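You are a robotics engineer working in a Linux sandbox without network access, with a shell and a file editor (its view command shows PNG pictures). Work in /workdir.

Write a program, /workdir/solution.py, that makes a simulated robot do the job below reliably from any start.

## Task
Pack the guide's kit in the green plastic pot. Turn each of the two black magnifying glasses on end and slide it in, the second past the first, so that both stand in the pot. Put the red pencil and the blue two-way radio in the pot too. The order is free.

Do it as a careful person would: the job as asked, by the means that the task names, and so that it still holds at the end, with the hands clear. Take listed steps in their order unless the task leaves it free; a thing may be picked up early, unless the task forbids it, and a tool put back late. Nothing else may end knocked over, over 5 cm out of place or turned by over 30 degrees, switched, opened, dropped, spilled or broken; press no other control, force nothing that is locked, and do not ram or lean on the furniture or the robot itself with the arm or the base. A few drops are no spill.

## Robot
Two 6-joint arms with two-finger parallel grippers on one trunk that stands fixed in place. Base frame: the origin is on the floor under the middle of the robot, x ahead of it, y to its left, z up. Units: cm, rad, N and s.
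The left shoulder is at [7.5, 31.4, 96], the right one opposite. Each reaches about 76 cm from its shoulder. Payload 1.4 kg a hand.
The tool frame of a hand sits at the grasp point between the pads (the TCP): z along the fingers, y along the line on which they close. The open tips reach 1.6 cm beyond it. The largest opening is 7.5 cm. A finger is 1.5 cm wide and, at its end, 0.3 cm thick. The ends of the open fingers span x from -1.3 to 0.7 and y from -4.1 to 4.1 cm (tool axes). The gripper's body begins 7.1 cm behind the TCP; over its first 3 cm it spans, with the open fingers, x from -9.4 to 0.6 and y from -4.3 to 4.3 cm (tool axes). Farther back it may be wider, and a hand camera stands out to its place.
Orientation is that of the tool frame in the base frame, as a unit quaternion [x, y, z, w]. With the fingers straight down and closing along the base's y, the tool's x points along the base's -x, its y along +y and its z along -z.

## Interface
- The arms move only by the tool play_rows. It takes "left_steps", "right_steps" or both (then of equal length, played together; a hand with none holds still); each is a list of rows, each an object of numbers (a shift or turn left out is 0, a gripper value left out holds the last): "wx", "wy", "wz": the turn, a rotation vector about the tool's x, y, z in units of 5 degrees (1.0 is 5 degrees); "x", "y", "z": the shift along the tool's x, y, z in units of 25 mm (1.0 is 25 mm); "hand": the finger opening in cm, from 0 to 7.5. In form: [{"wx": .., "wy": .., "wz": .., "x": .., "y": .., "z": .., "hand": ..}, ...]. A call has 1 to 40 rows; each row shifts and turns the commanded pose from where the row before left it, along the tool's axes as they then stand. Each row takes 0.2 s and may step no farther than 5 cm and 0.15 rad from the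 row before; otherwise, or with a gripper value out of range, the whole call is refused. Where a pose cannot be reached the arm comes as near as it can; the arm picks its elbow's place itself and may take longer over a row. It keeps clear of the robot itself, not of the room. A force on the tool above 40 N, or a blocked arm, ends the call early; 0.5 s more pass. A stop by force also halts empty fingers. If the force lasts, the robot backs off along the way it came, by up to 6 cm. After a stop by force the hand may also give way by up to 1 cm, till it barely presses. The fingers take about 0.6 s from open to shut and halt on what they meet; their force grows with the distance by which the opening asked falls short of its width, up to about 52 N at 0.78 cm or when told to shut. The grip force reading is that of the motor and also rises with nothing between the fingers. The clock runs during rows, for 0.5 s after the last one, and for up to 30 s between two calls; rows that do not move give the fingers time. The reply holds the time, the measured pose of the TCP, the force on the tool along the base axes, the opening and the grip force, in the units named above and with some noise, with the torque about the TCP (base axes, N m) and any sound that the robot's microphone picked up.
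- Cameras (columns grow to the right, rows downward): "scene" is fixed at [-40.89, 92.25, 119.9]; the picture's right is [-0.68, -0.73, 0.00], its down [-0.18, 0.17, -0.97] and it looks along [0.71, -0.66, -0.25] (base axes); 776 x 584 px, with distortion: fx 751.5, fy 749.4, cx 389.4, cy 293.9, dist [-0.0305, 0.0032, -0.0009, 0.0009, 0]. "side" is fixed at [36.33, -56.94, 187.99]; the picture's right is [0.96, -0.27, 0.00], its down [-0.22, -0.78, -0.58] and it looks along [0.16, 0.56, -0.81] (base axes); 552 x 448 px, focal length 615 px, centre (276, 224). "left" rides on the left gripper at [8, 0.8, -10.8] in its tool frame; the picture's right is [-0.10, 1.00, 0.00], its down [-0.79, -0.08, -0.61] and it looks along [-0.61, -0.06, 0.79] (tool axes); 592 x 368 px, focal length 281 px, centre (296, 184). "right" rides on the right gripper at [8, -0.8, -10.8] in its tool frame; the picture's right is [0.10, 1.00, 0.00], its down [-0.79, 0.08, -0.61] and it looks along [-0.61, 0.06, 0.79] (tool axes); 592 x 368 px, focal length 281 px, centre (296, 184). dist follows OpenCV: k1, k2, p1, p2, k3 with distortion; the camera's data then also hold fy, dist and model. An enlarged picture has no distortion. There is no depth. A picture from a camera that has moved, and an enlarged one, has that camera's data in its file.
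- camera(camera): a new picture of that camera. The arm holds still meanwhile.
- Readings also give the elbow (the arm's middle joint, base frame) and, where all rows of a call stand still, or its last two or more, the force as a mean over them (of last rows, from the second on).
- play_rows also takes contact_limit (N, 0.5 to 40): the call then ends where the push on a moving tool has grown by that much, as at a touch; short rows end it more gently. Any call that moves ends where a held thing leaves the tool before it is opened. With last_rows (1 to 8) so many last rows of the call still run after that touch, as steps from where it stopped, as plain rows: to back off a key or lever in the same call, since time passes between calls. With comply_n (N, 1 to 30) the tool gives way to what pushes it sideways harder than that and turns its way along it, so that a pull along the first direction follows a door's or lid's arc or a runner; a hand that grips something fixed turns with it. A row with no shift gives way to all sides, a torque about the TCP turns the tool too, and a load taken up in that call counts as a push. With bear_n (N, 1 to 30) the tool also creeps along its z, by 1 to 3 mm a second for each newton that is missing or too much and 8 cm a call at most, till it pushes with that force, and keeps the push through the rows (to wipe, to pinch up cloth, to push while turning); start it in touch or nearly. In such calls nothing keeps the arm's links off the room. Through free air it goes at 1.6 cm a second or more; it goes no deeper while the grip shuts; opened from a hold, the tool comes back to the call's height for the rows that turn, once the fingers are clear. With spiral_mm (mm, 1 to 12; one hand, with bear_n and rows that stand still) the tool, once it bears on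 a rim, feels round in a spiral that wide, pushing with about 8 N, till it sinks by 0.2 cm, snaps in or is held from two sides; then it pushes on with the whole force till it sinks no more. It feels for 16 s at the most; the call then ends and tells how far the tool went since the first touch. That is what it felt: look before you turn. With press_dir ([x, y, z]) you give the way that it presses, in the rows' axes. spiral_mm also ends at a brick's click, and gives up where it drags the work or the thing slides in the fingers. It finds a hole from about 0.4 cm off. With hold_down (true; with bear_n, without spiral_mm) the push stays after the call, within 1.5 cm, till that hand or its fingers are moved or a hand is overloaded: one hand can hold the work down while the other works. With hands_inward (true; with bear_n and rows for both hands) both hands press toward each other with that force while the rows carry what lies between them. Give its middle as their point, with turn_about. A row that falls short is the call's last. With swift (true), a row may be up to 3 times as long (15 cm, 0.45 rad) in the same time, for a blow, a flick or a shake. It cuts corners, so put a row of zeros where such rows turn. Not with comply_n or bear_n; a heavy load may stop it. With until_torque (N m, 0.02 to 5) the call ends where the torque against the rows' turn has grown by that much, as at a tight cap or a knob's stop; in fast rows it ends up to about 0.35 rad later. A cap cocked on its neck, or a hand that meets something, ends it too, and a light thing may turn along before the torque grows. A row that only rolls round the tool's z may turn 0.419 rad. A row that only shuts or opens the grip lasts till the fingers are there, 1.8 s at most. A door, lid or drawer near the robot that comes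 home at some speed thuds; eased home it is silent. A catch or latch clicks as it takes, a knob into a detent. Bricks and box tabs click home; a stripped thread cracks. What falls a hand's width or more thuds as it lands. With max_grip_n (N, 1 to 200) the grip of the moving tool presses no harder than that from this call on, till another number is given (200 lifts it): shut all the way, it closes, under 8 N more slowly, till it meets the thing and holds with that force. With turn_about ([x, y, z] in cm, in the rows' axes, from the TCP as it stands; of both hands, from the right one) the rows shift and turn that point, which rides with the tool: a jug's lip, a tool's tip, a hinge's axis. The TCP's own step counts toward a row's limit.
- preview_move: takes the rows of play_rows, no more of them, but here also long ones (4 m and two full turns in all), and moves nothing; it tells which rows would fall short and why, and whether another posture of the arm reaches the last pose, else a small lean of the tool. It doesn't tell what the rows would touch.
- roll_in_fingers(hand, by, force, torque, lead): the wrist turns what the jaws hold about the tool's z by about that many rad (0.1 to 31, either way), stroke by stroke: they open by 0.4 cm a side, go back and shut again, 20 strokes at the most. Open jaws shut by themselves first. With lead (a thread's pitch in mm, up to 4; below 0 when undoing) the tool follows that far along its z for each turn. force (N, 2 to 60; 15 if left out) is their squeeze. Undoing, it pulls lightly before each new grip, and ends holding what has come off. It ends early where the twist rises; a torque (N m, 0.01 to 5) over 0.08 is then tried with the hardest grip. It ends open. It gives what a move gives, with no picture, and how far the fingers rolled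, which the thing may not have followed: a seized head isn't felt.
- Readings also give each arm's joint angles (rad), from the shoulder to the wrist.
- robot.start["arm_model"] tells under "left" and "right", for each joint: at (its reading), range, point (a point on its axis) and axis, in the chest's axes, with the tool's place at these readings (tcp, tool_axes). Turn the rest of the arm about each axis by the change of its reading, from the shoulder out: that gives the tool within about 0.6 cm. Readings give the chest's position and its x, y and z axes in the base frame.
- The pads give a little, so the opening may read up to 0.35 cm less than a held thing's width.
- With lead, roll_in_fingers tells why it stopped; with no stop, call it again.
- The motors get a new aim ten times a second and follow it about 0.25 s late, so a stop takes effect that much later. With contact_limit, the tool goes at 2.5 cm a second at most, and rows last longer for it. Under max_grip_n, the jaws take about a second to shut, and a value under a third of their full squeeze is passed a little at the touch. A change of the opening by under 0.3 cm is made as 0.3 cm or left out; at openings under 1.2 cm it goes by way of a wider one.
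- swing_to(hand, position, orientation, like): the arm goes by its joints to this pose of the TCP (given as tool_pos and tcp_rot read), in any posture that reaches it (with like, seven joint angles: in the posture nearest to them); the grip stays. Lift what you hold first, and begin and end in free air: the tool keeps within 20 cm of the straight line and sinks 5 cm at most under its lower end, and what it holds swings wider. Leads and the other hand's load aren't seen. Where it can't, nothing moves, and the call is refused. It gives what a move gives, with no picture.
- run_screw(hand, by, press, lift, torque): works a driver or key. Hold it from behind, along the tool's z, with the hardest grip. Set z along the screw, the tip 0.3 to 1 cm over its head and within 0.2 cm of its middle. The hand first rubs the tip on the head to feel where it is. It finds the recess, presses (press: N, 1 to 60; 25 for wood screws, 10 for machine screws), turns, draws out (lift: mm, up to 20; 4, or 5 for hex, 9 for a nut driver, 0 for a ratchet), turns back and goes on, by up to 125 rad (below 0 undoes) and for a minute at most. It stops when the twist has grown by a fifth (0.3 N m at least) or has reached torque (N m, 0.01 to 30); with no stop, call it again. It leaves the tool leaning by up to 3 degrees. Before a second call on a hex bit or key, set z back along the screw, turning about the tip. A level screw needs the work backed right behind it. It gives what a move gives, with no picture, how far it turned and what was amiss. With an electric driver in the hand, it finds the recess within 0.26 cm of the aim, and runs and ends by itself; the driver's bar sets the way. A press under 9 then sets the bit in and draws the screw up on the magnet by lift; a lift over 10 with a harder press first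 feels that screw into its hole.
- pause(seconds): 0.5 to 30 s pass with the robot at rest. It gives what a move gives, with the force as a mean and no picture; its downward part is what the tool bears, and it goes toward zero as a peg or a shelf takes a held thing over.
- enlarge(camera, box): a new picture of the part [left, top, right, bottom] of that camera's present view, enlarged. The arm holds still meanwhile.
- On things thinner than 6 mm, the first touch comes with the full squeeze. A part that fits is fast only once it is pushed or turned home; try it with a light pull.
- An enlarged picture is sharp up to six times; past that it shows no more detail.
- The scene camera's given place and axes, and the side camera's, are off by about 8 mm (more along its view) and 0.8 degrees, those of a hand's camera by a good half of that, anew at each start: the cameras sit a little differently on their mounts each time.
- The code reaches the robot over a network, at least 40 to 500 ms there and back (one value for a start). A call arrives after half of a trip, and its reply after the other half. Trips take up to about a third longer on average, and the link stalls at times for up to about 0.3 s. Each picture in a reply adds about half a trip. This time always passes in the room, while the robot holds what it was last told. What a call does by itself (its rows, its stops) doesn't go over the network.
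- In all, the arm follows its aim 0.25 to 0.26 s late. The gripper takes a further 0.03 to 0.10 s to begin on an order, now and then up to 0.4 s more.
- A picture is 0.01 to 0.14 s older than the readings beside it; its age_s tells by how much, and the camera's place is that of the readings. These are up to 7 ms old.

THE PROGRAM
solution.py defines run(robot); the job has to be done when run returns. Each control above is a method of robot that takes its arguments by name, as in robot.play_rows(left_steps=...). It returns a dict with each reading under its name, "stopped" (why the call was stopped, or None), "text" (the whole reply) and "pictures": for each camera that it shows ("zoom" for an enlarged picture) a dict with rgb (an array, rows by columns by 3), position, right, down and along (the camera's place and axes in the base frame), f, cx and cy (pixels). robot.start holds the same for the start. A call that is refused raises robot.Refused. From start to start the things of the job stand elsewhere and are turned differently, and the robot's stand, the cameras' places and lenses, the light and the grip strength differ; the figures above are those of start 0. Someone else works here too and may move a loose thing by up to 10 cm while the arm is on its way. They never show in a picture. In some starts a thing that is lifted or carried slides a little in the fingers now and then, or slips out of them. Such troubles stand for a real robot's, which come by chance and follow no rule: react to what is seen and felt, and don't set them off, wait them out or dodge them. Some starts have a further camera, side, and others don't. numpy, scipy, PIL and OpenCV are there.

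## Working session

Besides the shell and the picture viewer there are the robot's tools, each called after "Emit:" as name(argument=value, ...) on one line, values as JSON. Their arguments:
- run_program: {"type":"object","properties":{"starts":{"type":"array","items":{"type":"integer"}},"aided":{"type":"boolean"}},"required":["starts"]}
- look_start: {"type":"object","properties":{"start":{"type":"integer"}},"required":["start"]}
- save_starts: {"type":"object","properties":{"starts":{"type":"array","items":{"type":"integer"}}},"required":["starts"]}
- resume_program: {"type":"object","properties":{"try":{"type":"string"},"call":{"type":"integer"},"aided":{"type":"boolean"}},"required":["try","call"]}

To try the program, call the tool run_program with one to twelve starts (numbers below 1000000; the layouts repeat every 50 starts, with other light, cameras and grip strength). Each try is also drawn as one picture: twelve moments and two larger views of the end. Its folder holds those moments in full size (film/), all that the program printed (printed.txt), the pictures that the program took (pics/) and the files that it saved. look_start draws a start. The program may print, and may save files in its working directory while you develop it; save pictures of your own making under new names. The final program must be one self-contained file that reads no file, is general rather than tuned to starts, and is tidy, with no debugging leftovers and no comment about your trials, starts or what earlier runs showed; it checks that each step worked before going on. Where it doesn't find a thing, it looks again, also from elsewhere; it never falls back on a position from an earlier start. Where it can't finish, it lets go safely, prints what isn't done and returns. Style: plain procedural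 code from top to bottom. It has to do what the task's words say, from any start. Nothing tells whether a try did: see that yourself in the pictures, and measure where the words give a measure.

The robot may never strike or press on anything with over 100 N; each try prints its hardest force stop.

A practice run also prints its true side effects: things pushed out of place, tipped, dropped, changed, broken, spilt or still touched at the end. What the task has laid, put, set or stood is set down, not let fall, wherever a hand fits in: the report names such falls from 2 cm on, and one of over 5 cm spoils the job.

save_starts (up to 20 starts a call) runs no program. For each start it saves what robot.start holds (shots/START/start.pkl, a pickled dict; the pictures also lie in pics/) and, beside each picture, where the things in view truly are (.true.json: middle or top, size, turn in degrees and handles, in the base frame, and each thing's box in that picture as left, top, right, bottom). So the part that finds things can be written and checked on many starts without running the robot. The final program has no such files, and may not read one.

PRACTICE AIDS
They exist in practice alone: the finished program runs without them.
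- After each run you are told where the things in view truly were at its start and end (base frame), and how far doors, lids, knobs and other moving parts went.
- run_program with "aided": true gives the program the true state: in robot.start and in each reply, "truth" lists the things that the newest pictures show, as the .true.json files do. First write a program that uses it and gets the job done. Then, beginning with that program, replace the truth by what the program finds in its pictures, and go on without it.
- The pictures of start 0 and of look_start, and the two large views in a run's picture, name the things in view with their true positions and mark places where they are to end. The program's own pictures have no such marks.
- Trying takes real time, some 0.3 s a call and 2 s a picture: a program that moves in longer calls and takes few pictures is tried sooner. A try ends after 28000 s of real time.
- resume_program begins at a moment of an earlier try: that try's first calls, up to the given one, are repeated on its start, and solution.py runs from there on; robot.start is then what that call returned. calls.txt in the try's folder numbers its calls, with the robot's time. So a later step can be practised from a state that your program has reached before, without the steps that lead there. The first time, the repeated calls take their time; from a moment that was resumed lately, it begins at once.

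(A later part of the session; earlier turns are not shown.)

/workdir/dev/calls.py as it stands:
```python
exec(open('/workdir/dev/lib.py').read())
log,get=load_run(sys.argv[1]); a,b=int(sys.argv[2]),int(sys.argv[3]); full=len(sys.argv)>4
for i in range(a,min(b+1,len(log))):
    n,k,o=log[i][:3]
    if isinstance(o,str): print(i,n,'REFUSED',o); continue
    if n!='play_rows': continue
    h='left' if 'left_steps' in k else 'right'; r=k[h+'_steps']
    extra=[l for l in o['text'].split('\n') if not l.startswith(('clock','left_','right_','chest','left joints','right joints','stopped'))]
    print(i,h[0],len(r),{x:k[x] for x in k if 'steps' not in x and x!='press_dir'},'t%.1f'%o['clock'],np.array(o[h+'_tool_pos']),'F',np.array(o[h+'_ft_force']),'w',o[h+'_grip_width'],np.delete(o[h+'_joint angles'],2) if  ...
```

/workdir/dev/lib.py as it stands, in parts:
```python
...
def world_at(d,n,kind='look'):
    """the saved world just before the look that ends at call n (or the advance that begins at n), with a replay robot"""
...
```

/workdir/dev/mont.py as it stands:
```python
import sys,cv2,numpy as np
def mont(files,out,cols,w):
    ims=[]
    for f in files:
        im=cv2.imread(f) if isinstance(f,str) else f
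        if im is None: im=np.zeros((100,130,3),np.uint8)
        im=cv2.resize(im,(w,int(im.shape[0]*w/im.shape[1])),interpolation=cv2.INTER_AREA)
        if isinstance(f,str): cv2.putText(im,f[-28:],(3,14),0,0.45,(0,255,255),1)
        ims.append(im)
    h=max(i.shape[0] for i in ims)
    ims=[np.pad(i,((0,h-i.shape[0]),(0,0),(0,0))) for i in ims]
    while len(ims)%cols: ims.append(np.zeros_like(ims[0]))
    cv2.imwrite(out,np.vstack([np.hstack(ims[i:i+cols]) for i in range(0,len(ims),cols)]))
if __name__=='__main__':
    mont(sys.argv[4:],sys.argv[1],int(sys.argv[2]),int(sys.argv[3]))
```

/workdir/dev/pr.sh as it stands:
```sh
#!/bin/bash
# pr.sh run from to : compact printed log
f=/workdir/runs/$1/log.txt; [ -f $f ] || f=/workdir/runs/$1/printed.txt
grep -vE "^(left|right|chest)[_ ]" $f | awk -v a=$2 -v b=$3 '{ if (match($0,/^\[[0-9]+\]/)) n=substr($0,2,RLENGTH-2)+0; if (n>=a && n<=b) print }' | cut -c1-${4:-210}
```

Emit:
run_program(starts=[0,14,27,16,31,39,12,8], aided=true)

```text
start 0: the program ran to its end; ended at 424 s after 349 calls; force stops 0; side effects: none; picture: runs/011_start0/film.png
truly, at the start (base frame, cm): magnifying glass middle [55.4, 37.6, 70.6], turned -177.0 degrees; plastic plant pot middle [66.9, 18.5, 76.0], turned 4.0 degrees; magnifying glass middle [48.1, 19.0, 70.6], turned 91.0 degrees; coloured pencil middle [51.0, -4.5, 70.4], turned 124.0 degrees; two-way radio middle [71.5, -10.9, 79.2], turned -58.0 degrees; computer mouse middle [50.2, 61.6, 71.9], turned -60.0 degrees
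truly, at the end (base frame, cm): magnifying glass middle [67.9, 21.3, 79.1], turned 81.0 degrees; plastic plant pot middle [67.2, 18.6, 76.0], turned 5.0 degrees; magnifying glass middle [69.6, 21.3, 79.2], turned 62.0 degrees; coloured pencil middle [63.9, 20.5, 77.4], turned -139.0 degrees; two-way radio middle [65.5, 17.2, 79.6], turned -53.0 degrees
truly, parts that move: magnifier cupboard door turns from 0 (shut) to 100 (open) degrees: 0 at the start, 0 to 0 on the way, 0 at the end; binocular cupboard door turns from 0 (shut) to 100 (open) degrees: 0 at the start, 0 to 0 on the way, 0 at the end
[59] Setback: left hand out of reach, approached as far as the arm can: row 9 (row 9: the arm would meet the other arm; short by 0.8 cm and 0.0 rad)
[190] Setback: the radio is not in the fingers
real 1208 cpu 76

start 14: the program ran to its end; ended at 389 s after 266 calls; force stops 0; side effects: none; picture: runs/011_start14/film.png
truly, at the start (base frame, cm): magnifying glass middle [52.3, 34.6, 70.6], turned 10.0 degrees; plastic plant pot middle [54.6, 16.2, 76.0], turned 80.0 degrees; magnifying glass middle [39.1, 15.3, 70.6], turned -89.0 degrees; coloured pencil middle [41.9, -10.2, 70.4], turned -2.0 degrees; two-way radio middle [65.9, -10.1, 79.2], turned -106.0 degrees
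truly, at the end (base frame, cm): magnifying glass middle [57.5, 16.1, 79.0], turned 19.0 degrees; plastic plant pot middle [54.8, 16.1, 76.0], turned 80.0 degrees; magnifying glass middle [57.7, 13.8, 79.0], turned -58.0 degrees; coloured pencil middle [52.4, 13.1, 77.4], turned 152.0 degrees; two-way radio middle [52.7, 16.9, 79.6], turned -111.0 degrees
truly, parts that move: magnifier cupboard door turns from 0 (shut) to 100 (open) degrees: 0 at the start, 0 to 0 on the way, 0 at the end; binocular cupboard door turns from 0 (shut) to 100 (open) degrees: 0 at the start, 0 to 0 on the way, 0 at the end
real 1100 cpu 61

start 27: the program ran to its end; ended at 331 s after 296 calls; force stops 0; side effects: none; picture: runs/011_start27/film.png
truly, at the start (base frame, cm): magnifying glass middle [49.7, 16.4, 70.6], turned 3.0 degrees; plastic plant pot middle [38.9, -13.2, 76.0], turned 6.0 degrees; magnifying glass middle [33.3, 7.4, 70.6], turned 84.0 degrees; coloured pencil middle [45.0, -26.9, 70.4], turned -133.0 degrees; two-way radio middle [61.5, -21.3, 79.2], turned 136.0 degrees; award certificate stand middle [52.5, 43.0, 92.0], turned -88.0 degrees; computer mouse middle [36.7, 43.0, 71.9], turned -60.0 degrees
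truly, at the end (base frame, cm): magnifying glass middle [39.9, -14.6, 79.5], turned -55.0 degrees; plastic plant pot middle [38.9, -13.2, 76.0], turned 6.0 degrees; magnifying glass middle [40.7, -15.5, 79.5], turned -54.0 degrees; coloured pencil middle [34.3, -14.6, 77.4], turned -19.0 degrees; two-way radio middle [37.7, -11.4, 79.6], turned -147.0 degrees; award certificate stand middle [52.5, 43.0, 92.0], turned -88.0 degrees; computer mouse middle [36.7, 43.0, 71.9], turned -60.0 degrees
truly, parts that move: magnifier cupboard door turns from 0 (shut) to 100 (open) degrees: 0 at the start, 0 to 0 on the way, 0 at the end; binocular cupboard door turns from 0 (shut) to 100 (open) degrees: 0 at the start, 0 to 0 on the way, 0 at the end
[25] Setback: the second glass is not where it was
[34] Setback: the second glass is not where it was
[43] Setback: the second glass is not where it was
[52] Setback: the second glass is not where it was
[290] Setback: right hand out of reach, approached as far as the arm can: row 9 (row 9: joint 6 at its end (1 is at the shoulder); short by 0.8 cm and 0.0 rad)
real 976 cpu 84

start 16: the program ran to its end; ended at 495 s after 419 calls; force stops 0; side effects: none; picture: runs/011_start16/film.png
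truly, at the start (base frame, cm): magnifying glass middle [47.9, 17.1, 70.6], turned -162.0 degrees; plastic plant pot middle [68.3, -12.5, 76.0], turned 0.0 degrees; magnifying glass middle [47.9, -2.0, 70.6], turned 14.0 degrees; coloured pencil middle [48.0, -26.6, 70.4], turned 40.0 degrees; two-way radio middle [57.9, -26.1, 79.2], turned -89.0 degrees; computer mouse middle [50.2, 44.7, 71.9], turned -60.0 degrees; award certificate stand middle [66.0, 44.7, 92.0], turned -88.0 degrees
truly, at the end (base frame, cm): magnifying glass middle [72.2, -14.0, 78.2], turned -43.0 degrees; plastic plant pot middle [70.5, -13.0, 76.0], turned 5.0 degrees; magnifying glass middle [71.7, -15.7, 78.4], turned -72.0 degrees; coloured pencil middle [71.9, -8.1, 78.4], turned 114.0 degrees; two-way radio middle [55.5, 1.3, 71.7], turned -177.0 degrees; computer mouse middle [50.2, 44.7, 71.9], turned -60.0 degrees; award certificate stand middle [66.0, 44.7, 92.0], turned -88.0 degrees
truly, parts that move: binocular cupboard door turns from 0 (shut) to 100 (open) degrees: 0 at the start, 0 to 0 on the way, 0 at the end; magnifier cupboard door turns from 0 (shut) to 100 (open) degrees: 0 at the start, 0 to 0 on the way, 0 at the end
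[89] Setback: stopped in row 7 (right hand): the held thing left the tool; the commanded pose is now the measured one
[189] Setback: stopped in row 1 (right hand): the held thing left the tool; the commanded pose is now the measured one
[259] Setback: right hand out of reach, approached as far as the arm can: row 1 (row 1: the arm is stretched; short by 0.7 cm and 0.052 rad)
[307] Setback: right hand out of reach, approached as far as the arm can: row 1 (row 1: the arm is stretched; short by 0.3 cm and 0.035 rad)
[361] Setback: right hand out of reach, approached as far as the arm can: row 1 (row 1: the arm is stretched; short by 0.3 cm and 0.07 rad)
[366] Setback: stopped in row 26 (right hand): the held thing left the tool; the commanded pose is now the measured one
real 1493 cpu 93

start 31: the program ran to its end; ended at 363 s after 257 calls; force stops 0; side effects: none; picture: runs/011_start31/film.png
truly, at the start (base frame, cm): magnifying glass middle [60.2, 43.3, 70.6], turned 40.0 degrees; plastic plant pot middle [49.6, 24.7, 76.0], turned -91.0 degrees; magnifying glass middle [36.6, 25.0, 70.6], turned -88.0 degrees; coloured pencil middle [40.1, 5.6, 70.4], turned 61.0 degrees; two-way radio middle [57.6, -19.6, 79.2], turned 83.0 degrees; computer mouse middle [45.2, 69.3, 71.9], turned -60.0 degrees
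truly, at the end (base frame, cm): magnifying glass middle [52.6, 25.4, 79.0], turned 30.0 degrees; plastic plant pot middle [50.0, 24.6, 76.0], turned -91.0 degrees; magnifying glass middle [53.2, 23.3, 79.3], turned -33.0 degrees; coloured pencil middle [48.2, 21.1, 77.4], turned 4.0 degrees; two-way radio middle [47.8, 25.1, 79.6], turned 76.0 degrees
truly, parts that move: magnifier cupboard door turns from 0 (shut) to 100 (open) degrees: 0 at the start, 0 to 0 on the way, 0 at the end; binocular cupboard door turns from 0 (shut) to 100 (open) degrees: 0 at the start, 0 to 0 on the way, 0 at the end
real 1056 cpu 59

start 39: the program ran to its end; ended at 264 s after 205 calls; force stops 0; side effects: none; picture: runs/011_start39/film.png
truly, at the start (base frame, cm): magnifying glass middle [58.8, 29.1, 70.6], turned 5.0 degrees; plastic plant pot middle [59.1, 3.2, 76.0], turned -67.0 degrees; magnifying glass middle [41.1, 19.8, 70.6], turned 81.0 degrees; coloured pencil middle [54.9, -15.7, 70.4], turned 180.0 degrees; two-way radio middle [67.7, -19.5, 79.2], turned 152.0 degrees; computer mouse middle [45.2, 52.7, 71.9], turned -60.0 degrees; award certificate stand middle [61.0, 52.7, 92.0], turned -88.0 degrees
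truly, at the end (base frame, cm): magnifying glass middle [60.5, 1.0, 78.1], turned -45.0 degrees; plastic plant pot middle [59.5, 2.9, 76.0], turned -67.0 degrees; magnifying glass middle [62.6, 1.5, 78.6], turned -20.0 degrees; coloured pencil middle [59.7, 7.7, 77.3], turned -24.0 degrees; two-way radio middle [67.7, -19.5, 79.2], turned 152.0 degrees; award certificate stand middle [61.0, 52.7, 92.0], turned -88.0 degrees; computer mouse middle [45.2, 52.7, 71.9], turned -60.0 degrees
truly, parts that move: magnifier cupboard door turns from 0 (shut) to 100 (open) degrees: 0 at the start, 0 to 0 on the way, 0 at the end; binocular cupboard door turns from 0 (shut) to 100 (open) degrees: 0 at the start, 0 to 0 on the way, 0 at the end
[128] Setback: the radio cannot be reached
[132] Setback: the radio cannot be reached
[136] Setback: the radio cannot be reached
[140] Setback: the radio cannot be reached
[144] Setback: the radio cannot be reached
real 743 cpu 58

start 12: the program ran to its end; ended at 7 s after 5 calls; force stops 0; side effects: none; picture: runs/011_start12/film.png
truly, at the start (base frame, cm): magnifying glass middle [53.0, 17.2, 70.6], turned -13.0 degrees; plastic plant pot middle [63.1, -1.1, 76.0], turned -2.0 degrees; magnifying glass middle [43.5, -1.7, 70.6], turned -90.0 degrees; coloured pencil middle [42.8, -18.2, 70.4], turned -72.0 degrees; two-way radio middle [66.4, -18.4, 79.2], turned -159.0 degrees; computer mouse middle [45.2, 45.2, 71.9], turned -60.0 degrees; award certificate stand middle [61.0, 45.2, 92.0], turned -88.0 degrees
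truly, at the end (base frame, cm): magnifying glass middle [53.0, 17.2, 70.6], turned -13.0 degrees; plastic plant pot middle [63.1, -1.1, 76.0], turned -2.0 degrees; magnifying glass middle [43.5, -1.7, 70.6], turned -90.0 degrees; coloured pencil middle [42.8, -18.2, 70.4], turned -72.0 degrees; two-way radio middle [66.4, -18.4, 79.2], turned -159.0 degrees
CRASH array(path) @ inverse(world.error[hand]), stride)
    ~~~~~~~^^^^^^^^^^^^^^^^^^^^^^^^^^^^^^^^^^^^^^^^^^^^^^^^^^^^^^^^^^^^^^^^^^^^
  File "solution.py", line 1131, in command
    play(world, hand, rows[first:first + 40])
    ~~~~^^^^^^^^^^^^^^^^^^^^^^^^^^^^^^^^^^^^^
  File "solution.py", line 1124, in play
    raise Setback(trouble)
<run_path>.Setback: left hand out of reach, approached as far as the arm can: row 12 (row 12: joint 4 at its end (1 is at the shoulder); short by 1.0 cm and 0.0 rad)

real 15 cpu 0

start 8: the program ran to its end; ended at 397 s after 323 calls; force stops 0; side effects: none; picture: runs/011_start8/film.png
truly, at the start (base frame, cm): magnifying glass middle [58.2, 37.6, 70.6], turned 0.0 degrees; plastic plant pot middle [64.1, 15.9, 76.0], turned -171.0 degrees; magnifying glass middle [42.2, 12.1, 70.6], turned 179.0 degrees; coloured pencil middle [53.6, -10.7, 70.4], turned 24.0 degrees; two-way radio middle [62.4, 0.0, 79.2], turned -169.0 degrees; computer mouse middle [45.2, 64.3, 71.9], turned -60.0 degrees; award certificate stand middle [61.0, 64.3, 92.0], turned -88.0 degrees
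truly, at the end (base frame, cm): magnifying glass middle [65.0, 18.6, 79.0], turned 82.0 degrees; plastic plant pot middle [64.2, 15.8, 76.0], turned -172.0 degrees; magnifying glass middle [66.3, 19.0, 79.0], turned 76.0 degrees; coloured pencil middle [66.0, 12.3, 77.4], turned -8.0 degrees; two-way radio middle [62.5, 14.3, 79.6], turned 130.0 degrees
truly, parts that move: magnifier cupboard door turns from 0 (shut) to 100 (open) degrees: 0 at the start, 0 to 0 on the way, 0 at the end; reference book cupboard door turns from 0 (shut) to 100 (open) degrees: 0 at the start, 0 to 0 on the way, 0 at the end; binocular cupboard door turns from 0 (shut) to 100 (open) degrees: 0 at the start, 0 to 0 on the way, 0 at the end
real 1181 cpu 71
```

```bash
cd /workdir
dev/pr.sh 011_start0 50 62; echo; dev/pr.sh 011_start0 160 215; echo; dev/pr.sh 011_start27 13 62
```

```text
[50] look pot/c:sc9si9ri9([66.9,18.5],4.0) gla/h:sc8si9ri8le9(0.1 0.1 0.1) gla/c:sc9ri9 pen/c:sc9 rad/c:sc8 err [0 4 2] [1 0 1]
  line up [ 0.7  1.5 -0.3] [-0.3  0.1 -1.9]
  low off [0.3 0.3 0.3] [ 0.   0.1 -0.2]
  down off [-0.1  1.3 -0.8] [ 0.   0.1 -0.1]
[57] look pot/c:sc9si9ri9([66.9,18.5],4.0) gla/h:sc9(0.3 -0.1 0.0) gla/c:sc9si8ri9 pen/c:sc9 rad/c:sc8 err [-1  4  1] [ 1 -1  2]
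  seen off [ 0.5  0.9 -0.6] [-0.2  0.5 -0.1]
Setback: left hand out of reach, approached as far as the arm can: row 9 (row 9: the arm would meet the other arm; short by 0.8 cm and 0.0 rad)

[161] look pot/c:sc8si9ri9([67.1,18.6],4.0) gla/p:sc9si9(0.3 -0.1 0.1) gla/h:sc9(0.3 -0.1 0.1) pen/c:sc9 rad/c:sc7 err [0 4 2] [0 0 1]
  seen off [ 1.1  1.  -0.9] [ 0.1  0.6 -0.2]
[167] look pot/c:sc9si9ri8([67.1,18.7],4.0) gla/p:si4ri4(0.3 0.2 0.1) gla/p:si8ri8(0.3 0.3 0.0) pen/c:sc9 rad/c:sc9 err [0 4 2] [0 1 0]
[167] PLAN radio counter right insert lane 48 cost 2.6 dip -0 s 15.2
[175] look pot/c:sc8si9le9([67.1,18.7],4.0) gla/p:si6le8(-0.7 -0.3 -0.1) gla/p:si8le9(0.0 0.2 0.1) pen/c:sc9si9le9 rad/c:sc8si9le8 err [-3  4  2] [0 0 1]
  hover off [ 0.2  0.4 -6.2] [-0.2  0.1 -0.9]
[183] look pot/c:sc8si9le8([67.1,18.7],4.0) gla/p:sc5si6le8(0.2 0.1 -0.2) gla/p:si7le9(-0.0 0.1 0.2) pen/c:sc9si9le9 rad/c:sc8si8le8 err [-3  4  2] [0 0 1]
  hover off [-0.3  0.9 -1. ] [-0.1  0.1 -0.2]
  grasp off [-0.8  2.6  0.1] [-0.7 -0.2 -4.1]
  width 0.0 39.6
Setback: the radio is not in the fingers
[195] look pot/c:sc9si9le8([67.1,18.7],4.0)(0.9 -0.2 -0.0) gla/p:si6le8(-0.8 -0.4 -0.3) gla/p:si8le9(0.2 0.2 0.1) pen/c:sc9si9le9 rad/c:sc8si7le8(-0.8 0.8 -0.1) err [-2  5  2] [0 0 1]
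[195] PLAN radio counter right transfer [64. -8.] cost 4.9 dip 20 s 15.3
[200] look pot/c:sc8si9le9([67.1,18.7],4.0) gla/p:si6le8(-0.8 -0.4 -0.2) gla/p:si7le8(-0.1 0.1 0.2) pen/c:sc9si8le9 rad/c:sc8si8le8ri8 err [-3  4  2] [-1  0  0]
  hover off [0.9 0.4 0.6] [-0.1  1.5 -0.1]
[206] look pot/c:sc9si9le9([67.1,18.7],4.0) gla/p:sc5si7le8(0.1 0.2 -0.2) gla/p:si7le8(0.0 0.1 0.2) pen/c:sc9si9le9 rad/c:sc7si8le7ri9 err [-3  4  2] [-1  0  2]
  hover off [-0.2  0.6 -1.5] [-0.4  0.1 -0.1]
  grasp off [-0.2 -0.4 -0.1] [ 0.1 -0.   0. ]
  width 1.07 51.9
[211] PLAN radio held right transfer [64. -8.] cost 4.2 dip 20 s 15.3

[13] look pot/c:sc9si9ri7ri9ri8([38.9,-13.2],6.0) gla/c:sc9si9le9ri9le7ri9le9ri9 gla/c:sc4si8le9ri9le9ri9le9ri9 pen/c:sc9si9ri9ri9ri9 rad/c:sc9si6le5ri6le9ri9 err [-4 -2 -2] [-5  2 -1]
[13] PLAN second glass counter left insert lane -52 cost 1.1 dip 18 s 15.3
[19] look pot/c:sc9si9ri9([38.9,-13.2],6.0) gla/c:sc8si9le9ri9 gla/c:sc5si7le9ri8 pen/c:sc9si9ri9 rad/c:sc9si7ri9 err [-2 -5 -1] [1 5 0]
  hover off [1.2 5.1 1.6] [ 0.1 -0.3 -1.3]
[25] look pot/c:sc8si9ri9([38.9,-13.2],6.0) gla/c:sc8si9le9ri9 pen/c:sc9si9ri9 rad/c:sc9si7ri9 err [-1 -4 -1] [ 1  5 -1]
Setback: the second glass is not where it was
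[29] look pot/c:sc9si9ri9([38.9,-13.2],6.0) gla/c:sc8si9le9ri9 pen/c:sc9si9ri9 rad/c:sc9si7ri9 err [-2 -4  0] [ 1  5 -1]
[29] PLAN second glass counter left insert lane -52 cost 1.1 dip 18 s 15.3
[34] look pot/c:sc8si9ri9([38.9,-13.2],6.0) gla/c:sc8si9le9ri9 pen/c:sc9si9ri9 rad/c:sc9si7ri9 err [-2 -4  0] [1 5 0]
Setback: the second glass is not where it was
[38] look pot/c:sc9si9ri9([38.9,-13.2],6.0) gla/c:sc8si9le9ri9 pen/c:sc9si9ri9 rad/c:sc9si7ri9 err [-2 -4  0] [1 5 0]
[38] PLAN second glass counter left insert lane -52 cost 1.1 dip 18 s 15.3
[43] look pot/c:sc8si9ri9([38.9,-13.2],6.0) gla/c:sc8si9le9ri9 pen/c:sc9si9ri9 rad/c:sc9si7ri9 err [-2 -4  0] [ 1  5 -1]
Setback: the second glass is not where it was
[47] look pot/c:sc9si9ri9([38.9,-13.2],6.0) gla/c:sc8si9le9ri9 pen/c:sc9si9ri9 rad/c:sc9si7ri9 err [-2 -3  0] [1 5 0]
[47] PLAN second glass counter left insert lane -52 cost 1.1 dip 18 s 15.3
[52] look pot/c:sc9si9ri9([38.9,-13.2],6.0) gla/c:sc8si9le9ri9 pen/c:sc9si9ri9 rad/c:sc9si7ri9 err [-2 -4  0] [1 5 0]
Setback: the second glass is not where it was
[56] look pot/c:sc9si9ri9([38.9,-13.2],6.0) gla/c:sc8si9le9ri9 gla/c:sc6ri8 pen/c:sc9si9ri9 rad/c:sc9si6ri9 err [-2 -4 -1] [1 5 0]
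[56] PLAN second glass counter left insert lane -52 cost 1.3 dip 18 s 15.3
[61] look pot/c:sc9si9ri9([38.9,-13.2],6.0) gla/c:sc8si9le9ri9 gla/c:sc5le9ri7 pen/c:sc9si9ri9 rad/c:sc9si7ri9 err [-4 -5 -2] [ 1  5 -1]
  hover off [2.3 1.2 0.8] [ 0.3 -0.3 -0.1]
  grasp off [-0.2 -0.   0. ] [-0.2  0.1 -0.5]
  width 1.32 51.8
```

```bash
cd /workdir; python3 dev/show.py 011_start27 380 25; cp dev/m1.png /tmp/a.png; python3 dev/show.py 011_start0 380 178; python3 dev/mont.py dev/m1.png 1 1700 /tmp/a.png dev/m1.png
```

```text
(no output)
```

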